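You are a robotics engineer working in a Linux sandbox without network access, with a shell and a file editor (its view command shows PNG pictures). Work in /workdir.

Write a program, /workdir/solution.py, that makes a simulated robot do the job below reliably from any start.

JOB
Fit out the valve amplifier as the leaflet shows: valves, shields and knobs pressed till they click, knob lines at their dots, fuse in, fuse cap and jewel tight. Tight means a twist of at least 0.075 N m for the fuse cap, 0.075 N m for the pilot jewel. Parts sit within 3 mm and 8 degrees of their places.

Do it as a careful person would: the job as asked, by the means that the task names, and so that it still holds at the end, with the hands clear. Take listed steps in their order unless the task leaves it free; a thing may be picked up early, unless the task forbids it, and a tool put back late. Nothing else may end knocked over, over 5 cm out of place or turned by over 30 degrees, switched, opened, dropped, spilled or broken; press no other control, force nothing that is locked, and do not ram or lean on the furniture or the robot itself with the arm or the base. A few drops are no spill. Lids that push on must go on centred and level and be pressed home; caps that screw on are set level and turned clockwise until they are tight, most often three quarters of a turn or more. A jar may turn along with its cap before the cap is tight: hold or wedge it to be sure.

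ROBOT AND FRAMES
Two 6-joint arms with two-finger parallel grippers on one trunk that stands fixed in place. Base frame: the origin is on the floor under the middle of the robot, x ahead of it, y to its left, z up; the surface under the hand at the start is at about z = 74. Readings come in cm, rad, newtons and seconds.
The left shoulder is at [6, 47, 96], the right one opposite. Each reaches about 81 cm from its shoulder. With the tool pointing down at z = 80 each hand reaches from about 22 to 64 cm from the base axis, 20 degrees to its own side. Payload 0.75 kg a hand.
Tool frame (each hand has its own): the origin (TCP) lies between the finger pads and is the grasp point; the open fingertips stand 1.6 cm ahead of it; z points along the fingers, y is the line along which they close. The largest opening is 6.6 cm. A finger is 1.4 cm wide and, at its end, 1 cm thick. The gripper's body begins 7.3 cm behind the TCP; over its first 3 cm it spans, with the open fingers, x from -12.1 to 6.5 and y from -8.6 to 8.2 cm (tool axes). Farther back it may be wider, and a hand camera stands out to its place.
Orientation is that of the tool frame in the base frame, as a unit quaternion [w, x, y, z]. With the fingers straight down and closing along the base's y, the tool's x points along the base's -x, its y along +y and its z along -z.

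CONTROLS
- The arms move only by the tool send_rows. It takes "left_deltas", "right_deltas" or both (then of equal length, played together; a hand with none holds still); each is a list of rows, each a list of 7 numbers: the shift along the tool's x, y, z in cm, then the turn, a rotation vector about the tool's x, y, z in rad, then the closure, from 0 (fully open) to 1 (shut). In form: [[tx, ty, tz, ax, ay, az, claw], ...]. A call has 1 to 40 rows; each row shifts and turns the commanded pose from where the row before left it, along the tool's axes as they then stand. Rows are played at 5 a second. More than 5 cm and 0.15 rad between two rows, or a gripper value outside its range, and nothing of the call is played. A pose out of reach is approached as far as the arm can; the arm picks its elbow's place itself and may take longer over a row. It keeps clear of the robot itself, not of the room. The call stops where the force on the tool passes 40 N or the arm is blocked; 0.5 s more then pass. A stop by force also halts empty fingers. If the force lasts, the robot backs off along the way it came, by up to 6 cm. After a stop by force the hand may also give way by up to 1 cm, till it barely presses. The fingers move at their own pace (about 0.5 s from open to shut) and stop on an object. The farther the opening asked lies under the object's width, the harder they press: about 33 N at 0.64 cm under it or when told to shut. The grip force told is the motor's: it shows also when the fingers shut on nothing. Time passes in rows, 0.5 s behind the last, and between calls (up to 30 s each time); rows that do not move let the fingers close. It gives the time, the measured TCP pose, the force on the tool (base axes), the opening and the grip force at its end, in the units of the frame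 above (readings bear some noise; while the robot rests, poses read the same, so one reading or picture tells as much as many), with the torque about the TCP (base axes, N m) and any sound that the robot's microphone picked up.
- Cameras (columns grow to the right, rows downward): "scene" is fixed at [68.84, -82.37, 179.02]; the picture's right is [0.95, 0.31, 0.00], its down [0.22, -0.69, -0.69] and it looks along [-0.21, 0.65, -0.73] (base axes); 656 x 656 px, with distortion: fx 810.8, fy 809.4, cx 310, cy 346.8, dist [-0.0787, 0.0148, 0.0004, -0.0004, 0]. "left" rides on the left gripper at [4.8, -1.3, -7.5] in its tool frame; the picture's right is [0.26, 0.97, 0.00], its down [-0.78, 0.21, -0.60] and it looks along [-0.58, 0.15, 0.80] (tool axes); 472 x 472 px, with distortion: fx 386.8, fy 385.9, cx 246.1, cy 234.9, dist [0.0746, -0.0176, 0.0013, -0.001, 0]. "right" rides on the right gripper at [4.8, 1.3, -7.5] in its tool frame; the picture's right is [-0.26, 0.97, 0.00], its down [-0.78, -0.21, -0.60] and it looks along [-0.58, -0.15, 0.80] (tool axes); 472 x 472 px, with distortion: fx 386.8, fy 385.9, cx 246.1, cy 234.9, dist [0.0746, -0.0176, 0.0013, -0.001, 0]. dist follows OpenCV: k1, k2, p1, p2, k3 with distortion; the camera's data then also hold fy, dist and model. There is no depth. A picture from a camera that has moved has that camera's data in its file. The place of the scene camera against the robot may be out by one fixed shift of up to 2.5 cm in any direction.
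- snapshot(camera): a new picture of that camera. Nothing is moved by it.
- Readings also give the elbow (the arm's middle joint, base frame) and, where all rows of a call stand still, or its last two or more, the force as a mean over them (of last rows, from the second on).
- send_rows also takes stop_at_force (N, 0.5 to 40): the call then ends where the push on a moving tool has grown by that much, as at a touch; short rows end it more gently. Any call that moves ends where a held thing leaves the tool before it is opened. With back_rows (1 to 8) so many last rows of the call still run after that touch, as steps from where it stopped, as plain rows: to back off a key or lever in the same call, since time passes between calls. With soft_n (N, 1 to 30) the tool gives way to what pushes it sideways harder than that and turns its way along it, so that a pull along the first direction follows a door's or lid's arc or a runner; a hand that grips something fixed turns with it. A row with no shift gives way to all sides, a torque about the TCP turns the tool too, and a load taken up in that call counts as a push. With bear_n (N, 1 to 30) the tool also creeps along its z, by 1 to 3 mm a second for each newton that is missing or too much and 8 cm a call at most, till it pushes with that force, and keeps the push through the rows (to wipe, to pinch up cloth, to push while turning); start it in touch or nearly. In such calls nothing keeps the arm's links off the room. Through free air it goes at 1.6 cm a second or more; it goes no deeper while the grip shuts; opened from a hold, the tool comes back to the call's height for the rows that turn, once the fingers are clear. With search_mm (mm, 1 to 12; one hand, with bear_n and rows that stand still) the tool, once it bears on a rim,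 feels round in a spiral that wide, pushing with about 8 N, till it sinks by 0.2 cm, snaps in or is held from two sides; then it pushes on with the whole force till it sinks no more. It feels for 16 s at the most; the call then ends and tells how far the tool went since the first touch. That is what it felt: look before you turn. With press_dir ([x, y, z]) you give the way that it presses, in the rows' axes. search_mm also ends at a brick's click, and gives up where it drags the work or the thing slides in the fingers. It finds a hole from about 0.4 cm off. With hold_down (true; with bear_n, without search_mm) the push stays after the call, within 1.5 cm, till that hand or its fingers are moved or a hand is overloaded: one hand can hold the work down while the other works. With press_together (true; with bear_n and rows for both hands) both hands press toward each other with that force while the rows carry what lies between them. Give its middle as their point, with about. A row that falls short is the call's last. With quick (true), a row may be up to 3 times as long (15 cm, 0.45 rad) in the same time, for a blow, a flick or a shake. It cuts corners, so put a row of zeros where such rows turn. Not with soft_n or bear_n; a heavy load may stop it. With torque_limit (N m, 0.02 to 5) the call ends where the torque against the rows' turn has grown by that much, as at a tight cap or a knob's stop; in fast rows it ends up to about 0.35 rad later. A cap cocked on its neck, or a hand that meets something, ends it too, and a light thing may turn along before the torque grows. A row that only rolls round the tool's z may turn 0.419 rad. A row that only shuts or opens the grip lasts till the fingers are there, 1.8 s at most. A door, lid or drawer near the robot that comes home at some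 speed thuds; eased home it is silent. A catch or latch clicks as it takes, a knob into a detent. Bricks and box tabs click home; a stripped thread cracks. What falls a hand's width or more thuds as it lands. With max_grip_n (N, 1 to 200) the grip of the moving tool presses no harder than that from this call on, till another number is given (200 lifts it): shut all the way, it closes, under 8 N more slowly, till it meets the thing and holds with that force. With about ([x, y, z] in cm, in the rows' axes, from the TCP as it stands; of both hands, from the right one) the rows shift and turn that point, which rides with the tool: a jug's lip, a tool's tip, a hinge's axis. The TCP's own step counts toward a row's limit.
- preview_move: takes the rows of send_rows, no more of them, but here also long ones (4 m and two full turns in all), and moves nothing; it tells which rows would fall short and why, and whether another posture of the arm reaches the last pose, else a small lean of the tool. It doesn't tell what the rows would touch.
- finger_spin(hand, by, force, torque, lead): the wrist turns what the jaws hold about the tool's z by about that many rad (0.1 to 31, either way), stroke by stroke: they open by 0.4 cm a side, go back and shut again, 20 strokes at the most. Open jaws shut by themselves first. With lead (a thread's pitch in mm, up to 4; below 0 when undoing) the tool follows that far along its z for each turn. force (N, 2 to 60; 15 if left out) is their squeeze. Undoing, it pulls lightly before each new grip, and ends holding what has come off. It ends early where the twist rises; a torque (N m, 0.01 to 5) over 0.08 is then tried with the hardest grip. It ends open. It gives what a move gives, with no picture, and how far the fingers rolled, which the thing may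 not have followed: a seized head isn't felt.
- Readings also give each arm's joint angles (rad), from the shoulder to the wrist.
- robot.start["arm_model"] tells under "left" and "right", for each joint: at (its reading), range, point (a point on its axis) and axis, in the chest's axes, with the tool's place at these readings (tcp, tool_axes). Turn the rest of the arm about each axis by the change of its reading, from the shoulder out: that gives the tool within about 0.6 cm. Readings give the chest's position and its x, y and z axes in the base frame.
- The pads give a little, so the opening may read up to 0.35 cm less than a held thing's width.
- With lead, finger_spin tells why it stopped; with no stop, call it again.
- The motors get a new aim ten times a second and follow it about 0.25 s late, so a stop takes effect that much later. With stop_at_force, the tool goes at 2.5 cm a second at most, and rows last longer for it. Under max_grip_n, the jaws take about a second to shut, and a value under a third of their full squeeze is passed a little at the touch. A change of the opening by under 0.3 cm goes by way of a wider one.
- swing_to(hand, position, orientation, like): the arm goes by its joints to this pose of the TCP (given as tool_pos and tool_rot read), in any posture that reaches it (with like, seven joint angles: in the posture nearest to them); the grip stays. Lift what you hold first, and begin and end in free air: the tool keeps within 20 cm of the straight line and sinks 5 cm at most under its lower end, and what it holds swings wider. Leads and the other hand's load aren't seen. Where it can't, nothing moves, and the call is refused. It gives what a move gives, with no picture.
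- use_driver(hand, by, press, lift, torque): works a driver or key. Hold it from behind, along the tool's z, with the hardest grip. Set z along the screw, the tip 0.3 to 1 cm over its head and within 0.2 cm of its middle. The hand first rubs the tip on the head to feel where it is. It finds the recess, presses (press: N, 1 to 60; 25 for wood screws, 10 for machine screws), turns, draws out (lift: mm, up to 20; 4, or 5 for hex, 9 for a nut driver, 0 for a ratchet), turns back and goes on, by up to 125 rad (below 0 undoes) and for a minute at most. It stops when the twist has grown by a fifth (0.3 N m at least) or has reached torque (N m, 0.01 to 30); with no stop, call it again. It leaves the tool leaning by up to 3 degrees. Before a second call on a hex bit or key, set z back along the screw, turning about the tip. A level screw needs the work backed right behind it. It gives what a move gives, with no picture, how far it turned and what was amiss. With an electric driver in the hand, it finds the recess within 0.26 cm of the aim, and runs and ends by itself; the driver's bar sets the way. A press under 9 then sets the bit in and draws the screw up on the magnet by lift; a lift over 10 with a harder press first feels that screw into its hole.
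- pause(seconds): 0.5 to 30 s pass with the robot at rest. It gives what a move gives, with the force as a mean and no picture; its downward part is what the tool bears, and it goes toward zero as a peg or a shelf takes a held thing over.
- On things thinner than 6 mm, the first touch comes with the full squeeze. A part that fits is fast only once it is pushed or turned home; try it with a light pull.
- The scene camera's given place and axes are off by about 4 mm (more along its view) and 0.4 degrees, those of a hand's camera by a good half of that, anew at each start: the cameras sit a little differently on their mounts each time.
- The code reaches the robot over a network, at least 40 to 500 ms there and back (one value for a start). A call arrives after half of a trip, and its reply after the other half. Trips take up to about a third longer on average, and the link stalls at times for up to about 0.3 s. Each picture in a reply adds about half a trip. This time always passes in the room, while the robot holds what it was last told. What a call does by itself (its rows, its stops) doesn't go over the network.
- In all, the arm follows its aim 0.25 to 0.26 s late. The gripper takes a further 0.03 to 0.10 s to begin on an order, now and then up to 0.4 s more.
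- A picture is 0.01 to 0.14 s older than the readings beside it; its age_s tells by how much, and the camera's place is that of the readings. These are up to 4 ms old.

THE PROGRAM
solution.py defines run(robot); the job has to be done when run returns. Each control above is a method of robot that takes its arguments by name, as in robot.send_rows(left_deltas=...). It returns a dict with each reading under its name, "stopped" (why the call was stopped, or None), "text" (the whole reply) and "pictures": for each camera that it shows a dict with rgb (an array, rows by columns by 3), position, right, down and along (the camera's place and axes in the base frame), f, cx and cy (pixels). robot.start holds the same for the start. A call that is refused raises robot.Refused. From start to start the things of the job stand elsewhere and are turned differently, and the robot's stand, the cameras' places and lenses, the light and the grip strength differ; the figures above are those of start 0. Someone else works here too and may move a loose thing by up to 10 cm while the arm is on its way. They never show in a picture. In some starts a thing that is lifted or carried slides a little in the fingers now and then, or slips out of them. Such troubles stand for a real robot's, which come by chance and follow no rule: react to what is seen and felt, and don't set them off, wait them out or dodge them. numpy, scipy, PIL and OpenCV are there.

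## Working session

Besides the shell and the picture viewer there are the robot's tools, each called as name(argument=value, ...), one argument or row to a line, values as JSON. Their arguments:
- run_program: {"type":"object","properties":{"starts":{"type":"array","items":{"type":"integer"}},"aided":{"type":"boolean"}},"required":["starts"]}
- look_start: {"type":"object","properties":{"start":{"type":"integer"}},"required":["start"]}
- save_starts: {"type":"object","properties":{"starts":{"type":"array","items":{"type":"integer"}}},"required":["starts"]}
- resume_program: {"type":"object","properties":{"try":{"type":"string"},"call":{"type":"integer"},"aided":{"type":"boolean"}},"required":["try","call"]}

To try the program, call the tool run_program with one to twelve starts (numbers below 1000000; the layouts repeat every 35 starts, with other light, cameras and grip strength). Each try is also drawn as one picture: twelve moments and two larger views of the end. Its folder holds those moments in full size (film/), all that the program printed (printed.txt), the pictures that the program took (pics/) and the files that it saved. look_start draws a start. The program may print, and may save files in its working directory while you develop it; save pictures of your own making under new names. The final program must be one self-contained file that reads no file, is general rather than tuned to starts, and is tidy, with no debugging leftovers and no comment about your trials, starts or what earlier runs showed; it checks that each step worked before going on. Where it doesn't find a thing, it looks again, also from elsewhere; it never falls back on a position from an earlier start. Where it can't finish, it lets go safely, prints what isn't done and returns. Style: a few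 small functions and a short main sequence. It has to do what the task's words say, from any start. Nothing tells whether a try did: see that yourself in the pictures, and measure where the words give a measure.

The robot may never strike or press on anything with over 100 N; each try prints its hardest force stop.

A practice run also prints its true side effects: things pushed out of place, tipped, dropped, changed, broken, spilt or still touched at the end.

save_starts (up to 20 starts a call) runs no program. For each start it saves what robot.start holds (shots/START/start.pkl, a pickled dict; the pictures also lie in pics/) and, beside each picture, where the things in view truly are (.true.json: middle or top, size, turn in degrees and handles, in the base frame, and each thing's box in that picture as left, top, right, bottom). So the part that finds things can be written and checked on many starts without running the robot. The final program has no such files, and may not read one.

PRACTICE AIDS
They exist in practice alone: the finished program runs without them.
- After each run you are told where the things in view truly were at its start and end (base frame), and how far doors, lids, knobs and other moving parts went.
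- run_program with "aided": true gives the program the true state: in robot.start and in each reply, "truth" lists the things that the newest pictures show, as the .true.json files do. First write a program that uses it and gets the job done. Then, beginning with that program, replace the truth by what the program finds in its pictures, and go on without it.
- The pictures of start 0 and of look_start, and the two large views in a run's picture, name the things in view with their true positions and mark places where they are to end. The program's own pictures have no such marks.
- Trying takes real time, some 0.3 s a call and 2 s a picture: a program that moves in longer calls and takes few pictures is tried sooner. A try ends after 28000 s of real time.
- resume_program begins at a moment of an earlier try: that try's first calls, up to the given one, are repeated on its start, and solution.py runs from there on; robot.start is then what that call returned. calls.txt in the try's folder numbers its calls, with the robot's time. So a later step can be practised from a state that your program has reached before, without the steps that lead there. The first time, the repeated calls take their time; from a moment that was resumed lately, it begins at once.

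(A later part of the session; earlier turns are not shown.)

```bash
cd /workdir && ls src && wc -l src/* && cat src/a_geom.py src/b_rig.py src/c_arm.py
```

```text
a_geom.py
b_rig.py
c_arm.py
d_shape.py
e_world.py
f_move.py
g_see.py
h_find.py
i_plan.py
j_hand.py
k_seat.py
m_main.py
  131 src/a_geom.py
  228 src/b_rig.py
  105 src/c_arm.py
   77 src/d_shape.py
   97 src/e_world.py
  107 src/f_move.py
   63 src/g_see.py
  198 src/h_find.py
   97 src/i_plan.py
  108 src/j_hand.py
  137 src/k_seat.py
   58 src/m_main.py
 1406 total
"""Fit out the valve amplifier. Lengths are in cm, angles in rad, poses are 4 x 4 matrices."""
from collections import Counter, namedtuple
from copy import copy
from functools import cached_property

import cv2
import numpy as np
from scipy.ndimage import gaussian_filter1d, map_coordinates, maximum_filter, maximum_filter1d
from scipy.sparse.csgraph import dijkstra
from scipy.spatial.transform import Rotation

DEG = np.pi / 180
UP = np.array([0.0, 0.0, 1.0])


# ---------------------------------------------------------------- geometry

def shift(x=0.0, y=0.0, z=0.0):
    T = np.tile(np.eye(4), np.broadcast(x, y, z).shape + (1, 1))
    T[..., 0, 3], T[..., 1, 3], T[..., 2, 3] = x, y, z
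    return T


def turn(axis, angle):
    i, j = {'x': (1, 2), 'y': (2, 0), 'z': (0, 1)}[axis]
    T = np.tile(np.eye(4), np.shape(angle) + (1, 1))
    T[..., i, i] = T[..., j, j] = np.cos(angle)
    T[..., j, i], T[..., i, j] = np.sin(angle), -np.sin(angle)
    return T


def step(v):
    """The pose that shifts by v[:3] and turns by the rotation vector v[3:]."""
    T = shift(*v[:3])
    T[:3, :3] = cv2.Rodrigues(np.array(v[3:], float))[0]
    return T


def gap(A, B):
    """The step, in A's axes, that leads from A to B."""
    D = inv(A) @ B
    return np.r_[D[:3, 3], Rotation.from_matrix(D[:3, :3]).as_rotvec()]


def place(T, points):
    return np.asarray(points, float) @ np.swapaxes(T[..., :3, :3], -1, -2) + T[..., None, :3, 3]


def grid(*axes):
    return np.stack(np.meshgrid(*axes, indexing='ij'), -1).reshape(-1, len(axes))


def unit(v):
    return v / norm(v)


def wrap(angle):
    return (angle + np.pi) % (2 * np.pi) - np.pi


inv, norm = np.linalg.inv, np.linalg.norm


# ---------------------------------------------------------------- kinematics

SIDE = {'left': -1, 'right': 1}
UPPER_ARM, FOREARM, HAND, ELBOW_SET = 30.587, 30.0, 19.975, 0.196
JOINT_MIN = np.array([-3.05, -1.815, 0.035, -3.05, -1.83, -3.05])
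JOINT_MAX = np.array([3.05, 1.222, 3.107, 3.05, 2.2, 3.05])


def shoulder(hand):
    return np.array([6.0, -47.0 * SIDE[hand], 96.0])


def forward(hand, q):
    s, q = SIDE[hand], np.moveaxis(q, -1, 0)
    return (shift(*shoulder(hand)) @ turn('z', s * q[0]) @ turn('y', q[1] + ELBOW_SET) @ shift(z=UPPER_ARM)
            @ turn('y', q[2] - ELBOW_SET) @ shift(z=FOREARM) @ turn('z', s * q[3]) @ turn('y', q[4])
            @ turn('z', s * q[5]) @ shift(z=HAND))


def inverse(hand, T):
    """Joint angles for tool poses; an arm that falls short comes out stretched straight."""
    s, wrist = SIDE[hand], T[..., :3, 3] - HAND * T[..., :3, 2] - shoulder(hand)
    far, waist = norm(wrist, axis=-1), np.arctan2(wrist[..., 1], wrist[..., 0])
    bend = np.arccos(np.clip((far ** 2 - UPPER_ARM ** 2 - FOREARM ** 2) / (2 * UPPER_ARM * FOREARM), -1, 1))
    lean = np.arccos(wrist[..., 2] / far) - np.arctan2(FOREARM * np.sin(bend), UPPER_ARM + FOREARM * np.cos(bend))
    M = turn('y', -lean - bend) @ turn('z', -waist) @ T
    return np.stack([s * waist, lean - ELBOW_SET, bend + ELBOW_SET, s * np.arctan2(M[..., 1, 2], M[..., 0, 2]),
                     np.arccos(np.clip(M[..., 2, 2], -1, 1)), s * np.arctan2(M[..., 2, 1], -M[..., 2, 0])], -1)


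def read_pose(reply, hand):
    T = shift(*reply[hand + '_tool_pos'])
    T[:3, :3] = Rotation.from_quat(np.roll(reply[hand + '_tool_rot'], -1)).as_matrix()
    return T


def camera_pose(picture):
    T = shift(*picture['position'])
    T[:3, :3] = Rotation.from_matrix(np.c_[picture['right'], picture['down'], picture['along']]).as_matrix()
    return T


# ---------------------------------------------------------------- the gripper's body

PAD = shift(0.37, 0, 1.0)
FINGER = np.array([[-7.5, -2.5, 3.0, 0.6, 2.7], [-5.0, -2.4, 2.9, 0.6, 2.7], [-3.0, -1.7, 2.3, 0.35, 2.4],
                   [0.0, -0.8, 1.4, 0.0, 0.9], [1.68, -0.1, 0.93, 0.0, 0.15]])  # z, x from, x to, y from, y to
BLOCKS = [([-2.5, -7.7, -10.3], [2.8, 7.7, -7.3]), ([3.4, -2.6, -9.2], [6.5, 2.6, -6.4]),
          ([-12.1, -2.6, -14.0], [-4.0, 2.6, -9.5]), ([-3.3, -3.3, -23.0], [3.3, 3.3, -11.0])]
BODY = np.concatenate([grid(*(np.linspace(a, b, 2 + int((b - a) / 2.2)) for a, b in zip(*block))) for block in BLOCKS])


def finger_section(z):
    return [np.interp(z, FINGER[:, 0], FINGER[:, i]) for i in range(1, 5)]


def hand_points(opening):
    """Points that outline the gripper, and the room that each of them needs."""
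    z, across, out, side = grid([1.68, 1.0, 0.2, -0.8, -2, -3.2, -4.5, -6], [0, 0.5, 1], [0, 1], [-1, 1]).T
    x0, x1, y0, y1 = finger_section(z)
    points = np.r_[np.c_[x0 + across * (x1 - x0), side * (opening / 2 + y0 + out * (y1 - y0)), z], BODY]
    return points, np.interp(points[:, 2], [-8, -3, 1.68], [0.9, 0.35, 0.1])


def in_fingers(points, opening, margin):
    x, y, z = np.moveaxis(points, -1, 0)
    (x0, x1, y0, y1), y = finger_section(z), abs(y) - opening / 2
    return (z < 1.68 + margin) & (x > x0 - margin) & (x < x1 + margin) & (y > y0 - margin / 3) & (y < y1 + margin)


# ---------------------------------------------------------------- cameras and calibration

TABLE, PLATE = 74.0, 79.7
LABELS = [('PILOT', -11.21, -7.89, 2.36), ('GAIN', -6.21, -7.89, 1.98), ('BASS', -1.69, -7.89, 2.21),
          ('MIDDLE', 2.81, -7.89, 3.18), ('TREBLE', 7.29, -7.89, 3.36), ('VOLUME', 11.77, -7.89, 3.46),
          ('FUSE', -11.0, -2.19, 2.11), ('PRE 1', -4.21, -2.09, 2.38), ('PRE 2', 2.84, -2.09, 2.33),
          ('PRE 3', 9.86, -2.09, 2.33), ('RECT', -4.2, 3.13, 2.19), ('POWER', 0.78, 3.13, 3.01),
          ('POWER', 5.58, 3.13, 3.01)] + [('.', -6.2 + 4.5 * i, -3.95, 0.54) for i in range(5)]


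class View:
    """A picture, freed of its lens distortion, together with the best known pose of its camera."""
    WAYS = 12

    def __init__(self, picture, pose):
        self.pose, self.size = pose, len(picture['rgb'])
        self.lens = np.array([[picture['f'], 0, picture['cx']], [0, picture['fy'], picture['cy']], [0, 0, 1]])
        u, v = cv2.initUndistortRectifyMap(self.lens, np.array(picture['dist'], float), None, self.lens,
                                           (self.size, self.size), cv2.CV_32FC1)
        self.rgb = cv2.remap(picture['rgb'], u, v, cv2.INTER_CUBIC, borderMode=cv2.BORDER_REPLICATE)
        self.valid = np.pad(((np.minimum(u, v) > 2) & (np.maximum(u, v) < self.size - 3))[1:-1, 1:-1], 1)

    def moved(self, pose):
        twin = copy(self)
        twin.pose = pose
        return twin

    def pixels(self, points, pose=None):
        pose = self.pose if pose is None else pose
        h = (points - pose[:3, 3]) @ pose[:3, :3] @ self.lens.T
        return h[..., :2] / np.maximum(h[..., 2:], 0.1)

    def sample(self, image, points, *layer):
        u, v = np.moveaxis(np.clip(self.pixels(points), 0, self.size - 1).astype(int), -1, 0)
        return image[(*layer, v, u)]

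    def flat(self, image, frame, half_x, half_y, scale):
        """The image as it lies on the xy plane of a frame, with scale pixels to the cm."""
        nx, ny = round(half_x * scale), round(half_y * scale)
        warp = self.lens @ (inv(self.pose) @ frame)[:3, [0, 1, 3]] @ [[1, 0, -nx], [0, 1, -ny], [0, 0, scale]]
        return cv2.warpPerspective(image, warp, (2 * nx + 1, 2 * ny + 1), flags=cv2.WARP_INVERSE_MAP | 1)

    def shows(self, points):
        """Which points lie in the picture and are not behind the camera's own fingers."""
        local, eye = place(self.eye @ inv(self.pose), points), self.eye[:3, 3]
        far = norm(local - eye, axis=1)[:, None]
        probes = eye + (local - eye) / far * np.minimum(np.linspace(2, 12, 26)[:, None, None], far - 0.1)
        return self.sample(self.valid, points) & ~in_fingers(probes, self.opening, 0.0).any(0)

    @cached_property
    def free(self):
        """The pixels that show the room rather than the fingers."""
        cover = np.zeros((self.size, self.size), np.uint8)
        for side in (-1, 1):
            corners = [(x, side * (self.opening / 2 + y), z) for z, *xy in FINGER[1:] for x in xy[:2] for y in xy[2:]]
            cv2.fillConvexPoly(cover, cv2.convexHull(np.int32(self.pixels(np.array(corners), self.eye))), 1)
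        return self.valid & (maximum_filter(cover, 11) == 0)

    @cached_property
    def edges(self):
        """For each direction, how far a pixel stands out as a sharp edge (0 to 255)."""
        image, (x, y) = np.sqrt(self.rgb.astype(np.float32) + 20), np.meshgrid(*[np.arange(-5, 6)] * 2)
        maps = []
        for angle in np.arange(self.WAYS) * np.pi / self.WAYS:
            across, along = x * np.cos(angle) + y * np.sin(angle), y * np.cos(angle) - x * np.sin(angle)
            kernel = across * np.exp(-across ** 2 / 1.5 - along ** 2 / 10)
            slope = cv2.filter2D(image, -1, kernel / (kernel * across).sum())
            slope = np.sqrt(cv2.transform(slope * slope, np.ones((1, 3))))
            maps.append(np.clip(slope / (cv2.GaussianBlur(slope, (0, 0), 3.0) + 0.04) - 0.9, 0, 1.7) * 150)
        return np.array(maps, np.uint8)

    @cached_property
    def coarse(self):
        """The edges, widened, and less what any direction would find there."""
        wide = maximum_filter(self.edges, (1, 5, 5))
        return np.int8((wide - 0.8 * wide.mean(0)) / 2) * self.free

    @cached_property
    def busy(self):
        return maximum_filter(cv2.blur(self.edges.max(0), (5, 5)), 25) > 60

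    def across(self, points, ways):
        """Pixels of edge points, the edges' normals in the picture and the numbers of their directions."""
        uv = self.pixels(points)
        normal = (self.pixels(points + 0.02 * ways) - uv)[:, ::-1] * [1, -1]
        normal /= norm(normal, axis=1)[:, None] + 1e-12
        return uv, normal, np.rint(np.arctan2(normal[:, 1], normal[:, 0]) / np.pi * self.WAYS).astype(int) % self.WAYS


def lettering(text, width, scale):
    """A label of the chassis as a flat picture."""
    ink = np.zeros((120, 600), np.uint8)
    if text == '.':
        cv2.circle(ink, (60, 60), 50, 255, -1)
    cv2.putText(ink, text, (20, 80), cv2.FONT_HERSHEY_SIMPLEX, 2.0, 255, 8)
    x, y, w, h = cv2.boundingRect(ink)
    ink = cv2.resize(ink[y:y + h, x:x + w][::-1], (round(width * 100), 54 if text == '.' else 60))
    ink = cv2.GaussianBlur(np.pad(ink, 60).astype(np.float32), (0, 0), 50 / scale + 2)
    size = [2 * round(half * scale) + 1 for half in (width / 2 + 0.2, 0.5)]
    warp = np.c_[np.eye(2) * 100 / scale, (np.array(ink.shape[::-1]) - 1) / 2 - (np.array(size) - 1) * 50 / scale]
    return cv2.warpAffine(ink, warp, size, flags=cv2.WARP_INVERSE_MAP | cv2.INTER_LINEAR)


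def best_match(image, pattern):
    """Score and offset from the middle, in pixels, of the best match of a pattern."""
    grain = np.random.default_rng(0).normal(0, 0.004, image.shape).astype(np.float32)
    score = np.pad(cv2.matchTemplate(image + grain, pattern, cv2.TM_CCOEFF_NORMED), 1, constant_values=-1)
    j, i = np.unravel_index(score.argmax(), score.shape)
    fine = [(a - c) / (2 * (a - 2 * b + c) - 1e-9) for a, b, c in (score[j, i - 1:i + 2], score[j - 1:j + 2, i])]
    return score[j, i], np.array([i, j]) + fine - (np.array(score.shape[::-1]) - 1) / 2


def find_board(view, image, pattern, height, scale, around):
    """Score and pose (x, y, yaw) of a flat pattern anywhere within 36 cm of a point."""
    found = []
    for yaw in np.arange(-180, 180, 3) * DEG:
        frame = shift(*around[:2], height) @ turn('z', yaw)
        score, offset = best_match(view.flat(image, frame, 36, 36, scale), pattern)
        found.append((score, np.r_[place(frame, [np.r_[offset / scale, 0]])[0, :2], yaw]))
    return max(found, key=lambda f: f[0])


def redness(rgb):
    red, green, _ = cv2.split(np.float32(rgb))
    return np.clip((red - green) / (red + green + 12), 0.05, 0.3) - 0.1


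def plate_pattern(scale):
    x, y = np.meshgrid(np.arange(-15.5, 15.51, 1 / scale), np.arange(-10.5, 10.51, 1 / scale))
    red = ((abs(x) < 14) & (abs(y) < 9) & ~((y > 2.5) & (abs(x) > 7.8))).astype(np.float32)
    for _, lx, ly, width in LABELS:
        red[(abs(x - lx) < width / 2) & (abs(y - ly) < 0.35)] = 0.2
    for sx, sy in [(0.8, 5.8), (5.6, 5.8), (-4.2, 0.2), (2.8, 0.2), (9.8, 0.2), (-11, -0.4)]:
        red[np.hypot(x - sx, y - sy) < 1.7] = 0
    return cv2.GaussianBlur(red, (0, 0), 1)


def find_labels(view, chassis, reach):
    """Places on the chassis and pixels of the labels seen within reach of where they are expected."""
    red, green, _ = cv2.split(np.float32(view.rgb))
    white, scale, found = np.minimum((green + 6) / (red + 12), 1), 10 if reach > 0.6 else 25, []
    for text, x, y, width in LABELS:
        frame = chassis @ shift(x, y)
        ends = view.pixels(place(frame, [[-width / 2, 0, 0], [width / 2, 0, 0]]))
        if ends.min() < 10 or ends.max() > view.size - 11 or (text == '.' and reach > 0.6):
            continue
        patch = view.flat(white, frame, width / 2 + 0.2 + reach, 0.5 + reach, scale)
        score, offset = best_match(patch, lettering(text, width, scale))
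        if score > (0.85 if text == '.' else 0.62) and abs(offset).max() < reach * scale - 1:
            found.append([x, y, 0, *view.pixels(place(frame, [np.r_[offset / scale, 0]]))[0], score])
    return np.array(found).reshape(-1, 6)


def solve(residual, x, spread, rounds=6):
    """Robust Gauss-Newton fit about a prior x with covariance spread: result, covariance, residuals."""
    prior, stiff, x = x, inv(spread), x.copy()
    for k in range(rounds):
        r = residual(x)
        J = np.array([residual(x + d) - r for d in np.eye(len(x)) * 1e-4]).T / 1e-4
        weight = 1 / (1 + (r / max(2.0, 2 * np.median(abs(r)))) ** 2)
        H = J.T * weight @ J + stiff
        x -= np.linalg.solve(H, J.T @ (weight * r) + stiff @ (x - prior))
    return x, inv(H), residual(x)


class Rig:
    """Kalman estimate of each arm's joint offsets and camera mount, and of the chassis pose."""
    ARM = np.r_[0.02, 0.03, 0.03, 0.04, 0.06, 0.04, [0.2] * 3, [0.006] * 3]
    CREEP = np.r_[0.01, 0.01, 0.0005]
    SHOT = np.r_[[0.03] * 3, [0.0015] * 3]

    def __init__(self, start):
        self.mount = {h: inv(read_pose(start, h)) @ camera_pose(start['pictures'][h]) for h in SIDE}
        self.x, self.spread = np.zeros(27), np.diag(np.r_[self.ARM, self.ARM, 3, 3, 0.2] ** 2)

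    def offsets(self, hand, x=None):
        return (self.x if x is None else x)[12 * (hand == 'right'):][:12]

    def chassis(self, x=None):
        x = self.x if x is None else x
        return shift(*x[24:26], PLATE) @ turn('z', x[26])

    def tool(self, hand, q, x=None):
        return forward(hand, q + self.offsets(hand, x)[:6])

    def eye(self, hand, x=None):
        """The camera's pose in the tool frame."""
        return self.mount[hand] @ step(self.offsets(hand, x)[6:])

    def view(self, hand, picture, opening):
        q = inverse(hand, camera_pose(picture) @ inv(self.mount[hand]))
        view = View(picture, self.tool(hand, q) @ self.eye(hand))
        view.hand, view.q, view.eye, view.opening, view.labels = hand, q, self.eye(hand), opening, 0
        return view

    def match(self, view, pose, reaches):
        """Fit the estimate to the labels found from a guess of the view's pose; the first result counts them."""
        n, chassis = len(self.x), self.chassis()
        spread = np.diag(np.r_[np.zeros(24), self.CREEP, self.SHOT] ** 2)
        spread[:n, :n] += self.spread

        def camera(x):
            return self.tool(view.hand, view.q, x) @ self.eye(view.hand, x) @ step(x[n:])

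        for reach in reaches:
            found = find_labels(view.moved(pose), chassis, reach)
            if len(found) < (4 if reach > 0.6 else 2):
                return 0, None, None, None
            x, after, misses = solve(lambda x: (view.pixels(place(self.chassis(x), found[:, :3]), camera(x))
                                                - found[:, 3:5]).ravel() / 0.3, np.r_[self.x, np.zeros(6)], spread)
            pose, chassis = camera(x), self.chassis(x)
        good = int((norm(misses.reshape(-1, 2), axis=1) < 4).sum())
        view.shot=x[n:]/self.SHOT  #DBG
        return good * (good >= 0.6 * len(found)), x[:n], after[:n, :n], pose

    def learn(self, view, wide=False):
        """Refine the estimate and the view's pose by the labels in it; wide searches for labels that are far off."""
        best = 0, None, None, None
        for pan in sorted(grid(*[np.arange(-10, 11, 5) * DEG] * 2), key=norm)[:25 if wide else 1]:
            found = self.match(view, view.pose @ step([0, 0, 0, *pan, 0]), (1.8, 0.8, 0.4) if wide else (0.4,))
            best = max(best, found, key=lambda f: f[0])
            if best[0] >= 11:
                break
        if best[0] >= (8 if wide else 2):
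            view.labels, self.x, self.spread, view.pose = best
        return view.labels


# ---------------------------------------------------------------- arms

class Arm:
    """One arm, steered by its joints, with the lag that friction causes in each of them made up for."""
    LAG = np.array([[-4, -32, -12, -7, -11, -6], [4, 8, 8, 7, 3, 6]]) / 1000  # falling and rising joint angle
    LAG_PLAY = np.array([5, 22, 14, 6, 9, 5]) / 1000
    STIFFNESS = np.array([43, 265, 227, 10, 37, 10.4])  # N m a rad
    SUPPLE = STIFFNESS < 100

    def __init__(self, robot, rig, hand):
        self.robot, self.rig, self.hand = robot, rig, hand
        self.claw, self.lag, self.heard, self.part, self.hold = 0.0, self.LAG.copy(), '', None, None
        self.note(robot.start)
        self.aim = self.q

    def note(self, reply):
        self.reply, self.q = reply, inverse(self.hand, read_pose(reply, self.hand))
        self.opening = reply[self.hand + '_opening']
        self.heard += str(reply.get('heard', ''))

    @property
    def pose(self):
        return self.rig.tool(self.hand, self.q)

    @property
    def holding(self):
        return self.part is not None and -0.4 < self.opening - self.part.shape.thickness < 0.3

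    @property
    def clicked(self):
        """Whether a part was heard to snap in, and not to pop out again since."""
        return self.heard.rfind('snap') > self.heard.rfind('pop')

    def joints(self, pose):
        return inverse(self.hand, pose) - self.rig.offsets(self.hand)[:6]

    def send(self, aims, rest=1, **options):
        """Play joint aims, one a row where they lie close enough; False if the robot stopped short."""
        poses = forward(self.hand, np.array([self.aim] + [q for a, b in zip([self.aim, *aims], aims)
                                                          for q in self.rows(a, b, 4.2)]))
        rows = [[*map(float, gap(a, b)), self.claw] for a, b in zip(poses, poses[1:])]
        rows += [[0.0] * 6 + [self.claw]] * rest
        for i in range(0, len(rows), 40):
            self.note(self.robot.send_rows(**{self.hand + '_deltas': rows[i:i + 40]}, **options))
            if self.reply['stopped']:
                self.aim = self.q
                return False
        self.aim = aims[-1] if len(aims) else self.aim
        return True

    def rows(self, start, goal, pace):
        poses = forward(self.hand, np.linspace(start, goal, 5))
        size = np.array([gap(a, b) for a, b in zip(poses, poses[1:])]) * 4
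        count = 1 + int(max(norm(size[:, :3], axis=1).max() / pace, norm(size[:, 3:], axis=1).max() / 0.13))
        return list(np.linspace(start, goal, count + 1)[1:])

    def follow(self, path, pace=3.0, learn=True, **options):
        """Go through joint postures at pace cm a row; the slack of a joint that reverses is taken up first."""
        aims, at, aim = [], self.q, self.aim
        for q in path:
            moving, way = abs(q - at) > 6e-4, (q > at).astype(int)
            lag = np.where(moving, self.lag[way, range(6)], aim - at)
            if abs(at + lag - aim).max() > 0.012:
                aims.append(aim + 0.85 * (at + lag - aim))
            aims += self.rows(aims[-1] if aims else aim, q + lag, pace)
            at, aim = q, q + lag
        before, done = self.q, self.send(aims, **options)
        if done and learn:
            for j in np.flatnonzero(moving & ((self.q - before) * (2 * way - 1) > 0.002)):
                usual, play = self.LAG[way[j], j], self.LAG_PLAY[j]
                self.lag[way[j], j] += 0.6 * (np.clip(self.aim[j] - self.q[j], usual - play, usual + play)
                                              - self.lag[way[j], j])
        return done

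    def line(self, pose, pace=1.2, **options):
        """Move the tool straight to a pose."""
        start, way = self.pose, gap(self.pose, pose)
        count = 1 + int(norm(way[:3]) / 1.5 + norm(way[3:]) / 0.15)
        return self.follow([self.joints(start @ step(way * (i + 1) / count)) for i in range(count)], pace, **options)

    def settle(self, pose, tolerance=0.1, tries=4, **options):
        for _ in range(tries):
            if not self.line(pose, **options):
                return False
            if norm(gap(self.pose @ PAD, pose @ PAD)[:3]) < tolerance:
                break
        return True

    def grip(self, width=0.0, **options):
        self.claw = float(np.clip(1 - width / 6.6, 0, 1))
        self.send([], 2, **options)

    def push(self, q, force):
        """What to add to a joint aim so that the fingertips push down with a force."""
        heights = (forward(self.hand, q + np.r_[np.zeros((1, 6)), np.eye(6) * 1e-5]) @ PAD)[:, 2, 3]
        return (heights[0] - heights[1:]) / 1e-3 * force / self.STIFFNESS

    def look(self, wide=False):
        picture = self.robot.snapshot(camera=self.hand)['pictures'][self.hand]
        view = self.rig.view(self.hand, picture, self.opening)
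        self.rig.learn(view, wide)
        note_picture(self, picture, view)  #DBG
        return view
```

```bash
cd /workdir && cat src/d_shape.py src/e_world.py src/f_move.py
```

```text
# ---------------------------------------------------------------- round shapes and their edges in a picture

def dome(radius, start, top):
    return [(radius * np.cos(a), start + (top - start) * np.sin(a)) for a in np.arange(0, 90, 18) * DEG] + [(0, top)]


class Shape:
    """A body of revolution: (radius, height) corners from foot to top, rings that mark it, a core seen through it."""

    def __init__(self, profile, rings=(), core=(0, 0, 0)):
        self.profile = corner = np.array(profile, float)
        self.radius, self.height = corner.max(0)
        along = np.diff(corner, axis=0)
        length = norm(along, axis=1)
        along /= length[:, None]
        normal, spacing = along[:, ::-1] * [1, -1], min(0.4, 0.12 + self.height / 20, self.radius / 2)
        self.sides = np.array([[*(corner[i] + along[i] * length[i] * (k + 0.5) / n), *normal[i]]
                               for i in range(len(along)) if normal[i, 0] > 0.2
                               for n in [max(1, round(length[i] / spacing))] for k in range(n)]
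                              + [[core[0], h, 1, 0] for h in np.arange(*core[1:], spacing)])
        rims = [(*corner[i + 1], *normal[i], *normal[i + 1]) for i in range(len(along) - 1)]
        rims += [(*ring, *ring[2:]) for ring in rings]
        self.rims = np.array([[*rim, 2 * np.pi * (k + 0.5) / n, i >= len(along) - 1] for i, rim in enumerate(rims)
                              for n in [round(2 * np.pi * rim[0] / spacing) + 3] for k in range(n)])
        self.levels = np.linspace(0, self.height, 80)
        self.girth = np.array([max(np.interp(h, b[:, 1], b[:, 0]) for b in (corner[i:i + 2] for i in range(len(along)))
                                   if b[0, 1] <= h <= b[1, 1]) for h in self.levels])
        self.thickness = 2 * self.radius_at(self.height / 2)

    def radius_at(self, height):
        return np.interp(height, self.levels, self.girth, -1, -1)

    def edges(self, pose, eye):
        """Points and directions of the edges that the shape at this pose shows to an eye."""
        ex, ey, up = place(inv(pose), [eye])[0]
        out = max(np.hypot(ex, ey), 1e-6)
        r, h, nr, nh = self.sides.T
        cos = (r - nh * (up - h) / nr) / out
        r, h, nr, nh, cos = (np.tile(v[abs(cos) < 0.95], 2) for v in (r, h, nr, nh, cos))
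        sin = np.sqrt(1 - cos ** 2) * np.repeat([1, -1], len(cos) // 2)
        points, ways = np.c_[r * cos, r * sin, h], np.c_[-nh * cos, -nh * sin, nr]
        r, h, ar, ah, br, bh, angle, mark = self.rims.T
        cos, sin = np.cos(angle), np.sin(angle)
        below, above = (a * (out * cos - r) + b * (up - h) > 0 for a, b in ((ar, ah), (br, bh)))
        sharp, convex = (ar * br + ah * bh < 0.8) | (mark > 0), ar * bh - ah * br > 0
        seen = (below & above & sharp) | ((below != above) & convex)
        points = np.r_[points, np.c_[r * cos, r * sin, h][seen]]
        ways = np.r_[ways, np.c_[-sin, cos, 0 * r][seen]]
        rays = [out, 0, up] - points
        probes = points + rays / norm(rays, axis=1)[:, None] * np.geomspace(0.15, 6, 10)[:, None, None]
        seen = (np.hypot(probes[..., 0], probes[..., 1]) > self.radius_at(probes[..., 2]) - 0.04).all(0)
        seen |= np.hypot(*points.T[:2]) < self.radius_at(points[:, 2]) - 0.2 - 9 * (ways[:, 2] < 1)
        frame = pose @ turn('z', np.arctan2(ey, ex))
        return place(frame, points[seen]), ways[seen] @ frame[:3, :3].T


def big_valve(top):
    return Shape([(0, 0), (0.9, 0), (0.97, 0.3), (0.97, 1.1), (1.6, 1.1), (1.6, 3.1), (1.48, 3.15),
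                  *dome(1.48, top - 1.3, top)], core=(0.93, 4.2, top - 2.3))


SHAPES = {
    'rectifier': big_valve(9.3),
    'power': big_valve(7.9),
    'preamp': Shape([(0, 0), (0.62, 0), (0.62, 0.7), (1.05, 0.7), *dome(1.05, 4.6, 5.5)], core=(0.67, 1.9, 3.6)),
    'shield': Shape([(0, 0), (1.3, 0), (1.3, 6.2), (0, 6.2)], [(0.7, 6.2, 0, 1)]),
    'fuse': Shape([(0, 0), (0.3, 0), (0.3, 3.2), (0, 3.2)], [(0.3, 0.6, 1, 0), (0.3, 2.6, 1, 0)]),
    'cap': Shape([(0, 0), (1.05, 0), (1.05, 2.2), (0, 2.2)], [(0.62, 0, 0, -1)]),
    'jewel': Shape([(0, 0), (1.04, 0), (1.04, 1.38), (0.76, 1.38), (0.76, 1.62), (0.39, 2.12), (0, 2.12)]),
    'knob': Shape([(0, 0), (1.3, 0), (1.3, 0.3), (1.0, 0.3), (1.0, 1.7), (0, 1.7)], [(0.3, 0, 0, -1)]),
}


RACK_TOP, RACK_HALF = 75.6, (8.5, 14.4)
LEAFLET_FACE, LEAFLET_HALF = turn('x', 61 * DEG) @ shift(21, 15.2), (21, 15.2)


# ---------------------------------------------------------------- what stands where

# Seats on the chassis in the leaflet's order, with the height of the rim and that of the seated part's foot.
Seat = namedtuple('Seat', 'kind x y rim foot')
SEATS = [Seat(*seat) for seat in (
         [('rectifier', -4.2, 5.8, 1.15, 0.0), ('power', 0.8, 5.8, 1.15, 0.0), ('power', 5.6, 5.8, 1.15, 0.0)]
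         + [('preamp', x, 0.2, 0.97, 0.2) for x in (-4.2, 2.8, 9.8)]
         + [('shield', x, 0.2, 0.97, 0.12) for x in (-4.2, 2.8, 9.8)]
         + [('fuse', -11.0, -0.4, 2.15, 0.3), ('cap', -11.0, -0.4, 2.15, 1.35), ('jewel', -11.2, -5.8, 1.05, 0.3)]
         + [('knob', -6.2 + 4.5 * i, -5.8, 1.1, 0.1) for i in range(5)])]
BIG, SCREWED, TURNED = ('rectifier', 'power'), ('cap', 'jewel'), ('cap', 'jewel', 'knob')
# Holes in the rack: kind, the x of each, their y and their depth.
RACK_HOLES = [(kind, (-5.65, 0, 5.65), y, depth) for kind, y, depth in
              [('rectifier', 12, 1.1), ('power', 12, 1.1), ('preamp', 2.4, 0.7)]] + [('fuse', (0,), -2.4, 1.2)]
SOCKET_RADIUS = {'rectifier': 1.6, 'power': 1.6, 'preamp': 1.15, 'fuse': 0.65, 'jewel': 0.7, 'knob': 0.3}


class Part:
    def __init__(self, kind, pose):
        self.kind, self.shape, self.pose, self.seated = kind, SHAPES[kind], pose, False

    @property
    def middle(self):
        return (self.pose @ shift(z=self.shape.height / 2))[:3, 3]

    @property
    def lying(self):
        return abs(self.pose[2, 2]) < 0.5


def box(frame, low, high, rounded=False):
    return inv(frame @ shift(*np.add(low, high) / 2)), np.subtract(high, low) / 2, rounded


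def cylinder(frame, radius, height):
    return box(frame, [-radius, -radius, 0], [radius, radius, height], True)


def clearance(solids, points, reach=3.0):
    """Distance of points from the nearest solid, negative inside, and at most reach."""
    flat = np.float32(points).reshape(-1, 3)
    least = np.full(len(flat), reach, np.float32)
    if len(flat):
        low, high, flat = flat.min(0), flat.max(0), np.ascontiguousarray(flat.T)
        for into, half, rounded in solids:
            if (abs(into[:3] @ [*(low + high) / 2, 1]) < abs(into[:3, :3]) @ (high - low) / 2 + half + reach).all():
                x, y, z = np.float32(into[:3, :3]) @ flat + np.float32(into[:3, 3:])
                a, b, c = np.float32(half)
                side = np.sqrt(x * x + y * y) - a if rounded else np.maximum(abs(x) - a, abs(y) - b)
                least = np.minimum(least, np.maximum(side, abs(z) - c))
    return least.reshape(np.shape(points)[:-1])


class World:
    """The robot's arms and all that has been seen on the bench."""

    def __init__(self, robot):
        self.rig = Rig(robot.start)
        self.arms = {hand: Arm(robot, self.rig, hand) for hand in SIDE}
        self.robot, self.parts, self.rack, self.leaflet, self.lost_at = robot, [], None, None, None
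        self.rig.x[24:] = 60, -15, -45 * DEG

    def seat(self, seat):
        return self.rig.chassis() @ shift(seat.x, seat.y, seat.foot)

    def loose(self, kind):
        return [part for part in self.parts if part.kind == kind and not part.seated]

    def furniture(self):
        """The chassis, the leaflet and the wall; what is not yet found gets generous room."""
        chassis = self.rig.chassis()
        solids = [box(shift(), [-30, -70, 80], [19, 70, 87]), box(chassis, [-14, -9, -6], [14, 9, 0]),
                  box(chassis, [-13.3, 2.3, 0], [-7.3, 9, 5.8]), box(chassis, [8.3, 3.3, 0], [13.5, 8.7, 4.6])]
        if self.leaflet is None:
            solids.append(box(chassis @ shift(0, 11, -6) @ turn('x', 61 * DEG), [-22, 0, -20], [40, 33, 0]))
        else:
            solids.append(box(self.leaflet @ LEAFLET_FACE, [-21, -15.2, -4], [21, 15.2, 0]))
        rack = chassis @ shift(-26, -3, -4.1) if self.rack is None else self.rack
        return solids + [box(rack, [-70, 27.3, 10], [70, 40, 15.5]), box(rack, [-70, 32.5, -2], [70, 60, 90])]

    def solids(self, skip=None):
        solids = self.furniture()
        if self.rack is not None:
            solids.append(box(self.rack, [-RACK_HALF[0], -RACK_HALF[1], -2], [*RACK_HALF, 0]))
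        solids += [cylinder(self.rig.chassis() @ shift(x, y), SOCKET_RADIUS[kind], rim)
                   for kind, x, y, rim, _ in SEATS if kind in SOCKET_RADIUS]
        return solids + [cylinder(p.pose, p.shape.radius, p.shape.height) for p in self.parts if p is not skip and p.pose is not None]

    def slack(self, poses, opening, skip=None, floor=TABLE, load=None, extra=()):
        """The room to spare about the hand, and about the points of its load, at each of these tool poses."""
        points, need = hand_points(opening)
        if load is not None:
            points, need = np.r_[points, load], np.r_[need, np.zeros(len(load))]
        points = place(poses, points)
        return (np.minimum(clearance(self.solids(skip) + list(extra), points), points[..., 2] - floor) - need).min(-1)


# ---------------------------------------------------------------- getting about

SAFE_HEIGHT = 85.0  # no loose part stands taller


class Trouble(Exception):
    """A step did not work out."""


def strain(q):
    """How awkward postures are; infinite where the arm can't take them."""
    bend, margin = q[..., 2] - ELBOW_SET, np.minimum(q - JOINT_MIN, JOINT_MAX - q).min(-1)
    cost = 0.3 * q[..., 3] ** 2 + 0.04 * q[..., 5] ** 2 + 4 * np.maximum(0.6 - bend, 0) + 3 * np.maximum(0.45 - q[..., 4], 0)
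    return np.where((bend > 0.3) & (margin > 0.12) & (q[..., 4] > 0.14) & (abs(q[..., 3]) < 1.9), cost, np.inf)


def raised(arm, pose, height):
    """The pose lifted, and drawn toward the shoulder as far as the arm's length demands."""
    pose = shift(z=height) @ pose
    wrist = pose[:3, 3] - HAND * pose[:3, 2] - shoulder(arm.hand)
    return shift(*wrist * min(0.0, 60.0 / norm(wrist) - 1)) @ pose


def load_points(arm):
    if arm.part is None:
        return None
    shape = arm.part.shape
    angle, height = grid(np.arange(6) * np.pi / 3, np.linspace(0, shape.height, 4)).T
    return place(arm.hold, np.c_[shape.radius * np.cos(angle), shape.radius * np.sin(angle), height])


def find_path(world, arm, goal, opening):
    """Postures that lead up from where the hand is, across over everything, and down to the goal."""
    start, load, home = arm.pose, load_points(arm), arm.joints(home_pose(arm.hand))
    opening = max(arm.opening, opening)
    others = [box(other.pose, [-13, -10, -26], [8, 10, 3]) for other in world.arms.values() if other is not arm]

    def room(path):
        steps = np.concatenate([np.linspace(a, b, 2 + int(abs(b - a).max() / 0.05)) for a, b in zip(path, path[1:])])
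        return world.slack(arm.rig.tool(arm.hand, steps), opening, arm.part, SAFE_HEIGHT, load, others).min()

    def column(pose, extra):
        heights = np.arange(0, 24, 1.5)
        poses = np.array([raised(arm, pose, h) for h in heights])
        free = world.slack(poses, opening, arm.part, SAFE_HEIGHT, load) > 0.8
        return list(arm.joints(poses[:free.argmax() + 1 + extra]))

    options = []
    for via, extra in grid([0, 1], [0, 2, 4, 7]):
        up, down = column(start, extra), column(goal, extra)[::-1]
        across = [up[-1]] + [np.r_[home[:4], home[4], (up[-1][5] + down[0][5]) / 2]] * via + [down[0]]
        options.append((min(room(across), 0.7), -len(options), up[1:], across[1:], down[1:]))
        if options[-1][0] >= 0.7:
            break
    spare, _, *path = max(options)
    if spare < -0.3:
        raise Trouble('no free way')
    return path


def travel(world, arm, goal, opening=None):
    for other in world.arms.values():
        if other is not arm and norm(other.pose[:3, 3] - home_pose(other.hand)[:3, 3]) > 4:
            go(world, other, home_pose(other.hand))
    go(world, arm, goal, opening)


def go(world, arm, goal, opening=None):
    """Take the hand to a pose; with opening, set its fingers once it is up and clear."""
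    up, across, down = find_path(world, arm, goal, opening or 0.0)
    arrived = not up or arm.follow(up, 1.5, rest=0)
    if opening:
        arm.claw = 1 - opening / 6.6
    if not (arrived and arm.follow(across, 3.0 if arm.part else 4.0) and (not down or arm.follow(down, 1.5))):
        raise Trouble('the arm was stopped on its way')


def home_pose(hand):
    return shift(25, -36 * SIDE[hand], 107) @ turn('z', 30 * DEG * SIDE[hand]) @ turn('y', np.pi)


def look_at(world, target, distance, earlier=(), hands=SIDE, wide=False):
    """Take a picture of a point from a new direction; wide is for calibrating, with the wrist in a new posture."""
    slant, bearing, roll = (grid([5, 18, 30, 42, 54], np.arange(0, 360, 30), np.arange(0, 360, 20)) * DEG).T
    cameras = (shift(*target) @ turn('z', bearing) @ turn('y', slant) @ shift(z=distance) @ turn('x', np.pi)
               @ turn('z', roll) @ turn('x', -10 * DEG))
    rays = target + (cameras[:, :3, 3] - target) * np.linspace(0.15, 0.7, 10)[:, None, None]
    base, options = 3 * (slant - 27 * DEG) ** 2 + 4 * (clearance(world.solids(), rays).min(0) < 0.8), []
    for view in earlier:
        near = norm(cameras[:, :3, 3] - target - distance * unit(view.pose[:3, 3] - target), axis=1) / distance
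        base = base + 3 * np.exp(-(near / 0.45) ** 2)
    for hand in hands:
        arm, poses = world.arms[hand], cameras @ inv(world.rig.eye(hand))
        q = arm.joints(poses)
        cost = base + 0.5 * strain(q) + 0.1 * abs(q - arm.q).sum(-1)
        for view in earlier:
            cost = cost + 3 * wide * (view.hand == hand) * np.exp(-((q - view.q)[:, 3:] ** 2).sum(-1))
        best = np.argsort(cost)[:150]
        free = world.slack(poses[best], 6.6, None, SAFE_HEIGHT) > 1.0
        options += [(cost[i], i, arm.hand, poses[i]) for i in best[free] if cost[i] < np.inf][:1]
    if not options:
        return look_at(world, target, distance + 3, earlier, hands, wide) if distance < 29 else None
    *_, hand, pose = min(options, key=lambda option: option[0])
    travel(world, world.arms[hand], pose, 6.6)
    return world.arms[hand].look(wide)
```

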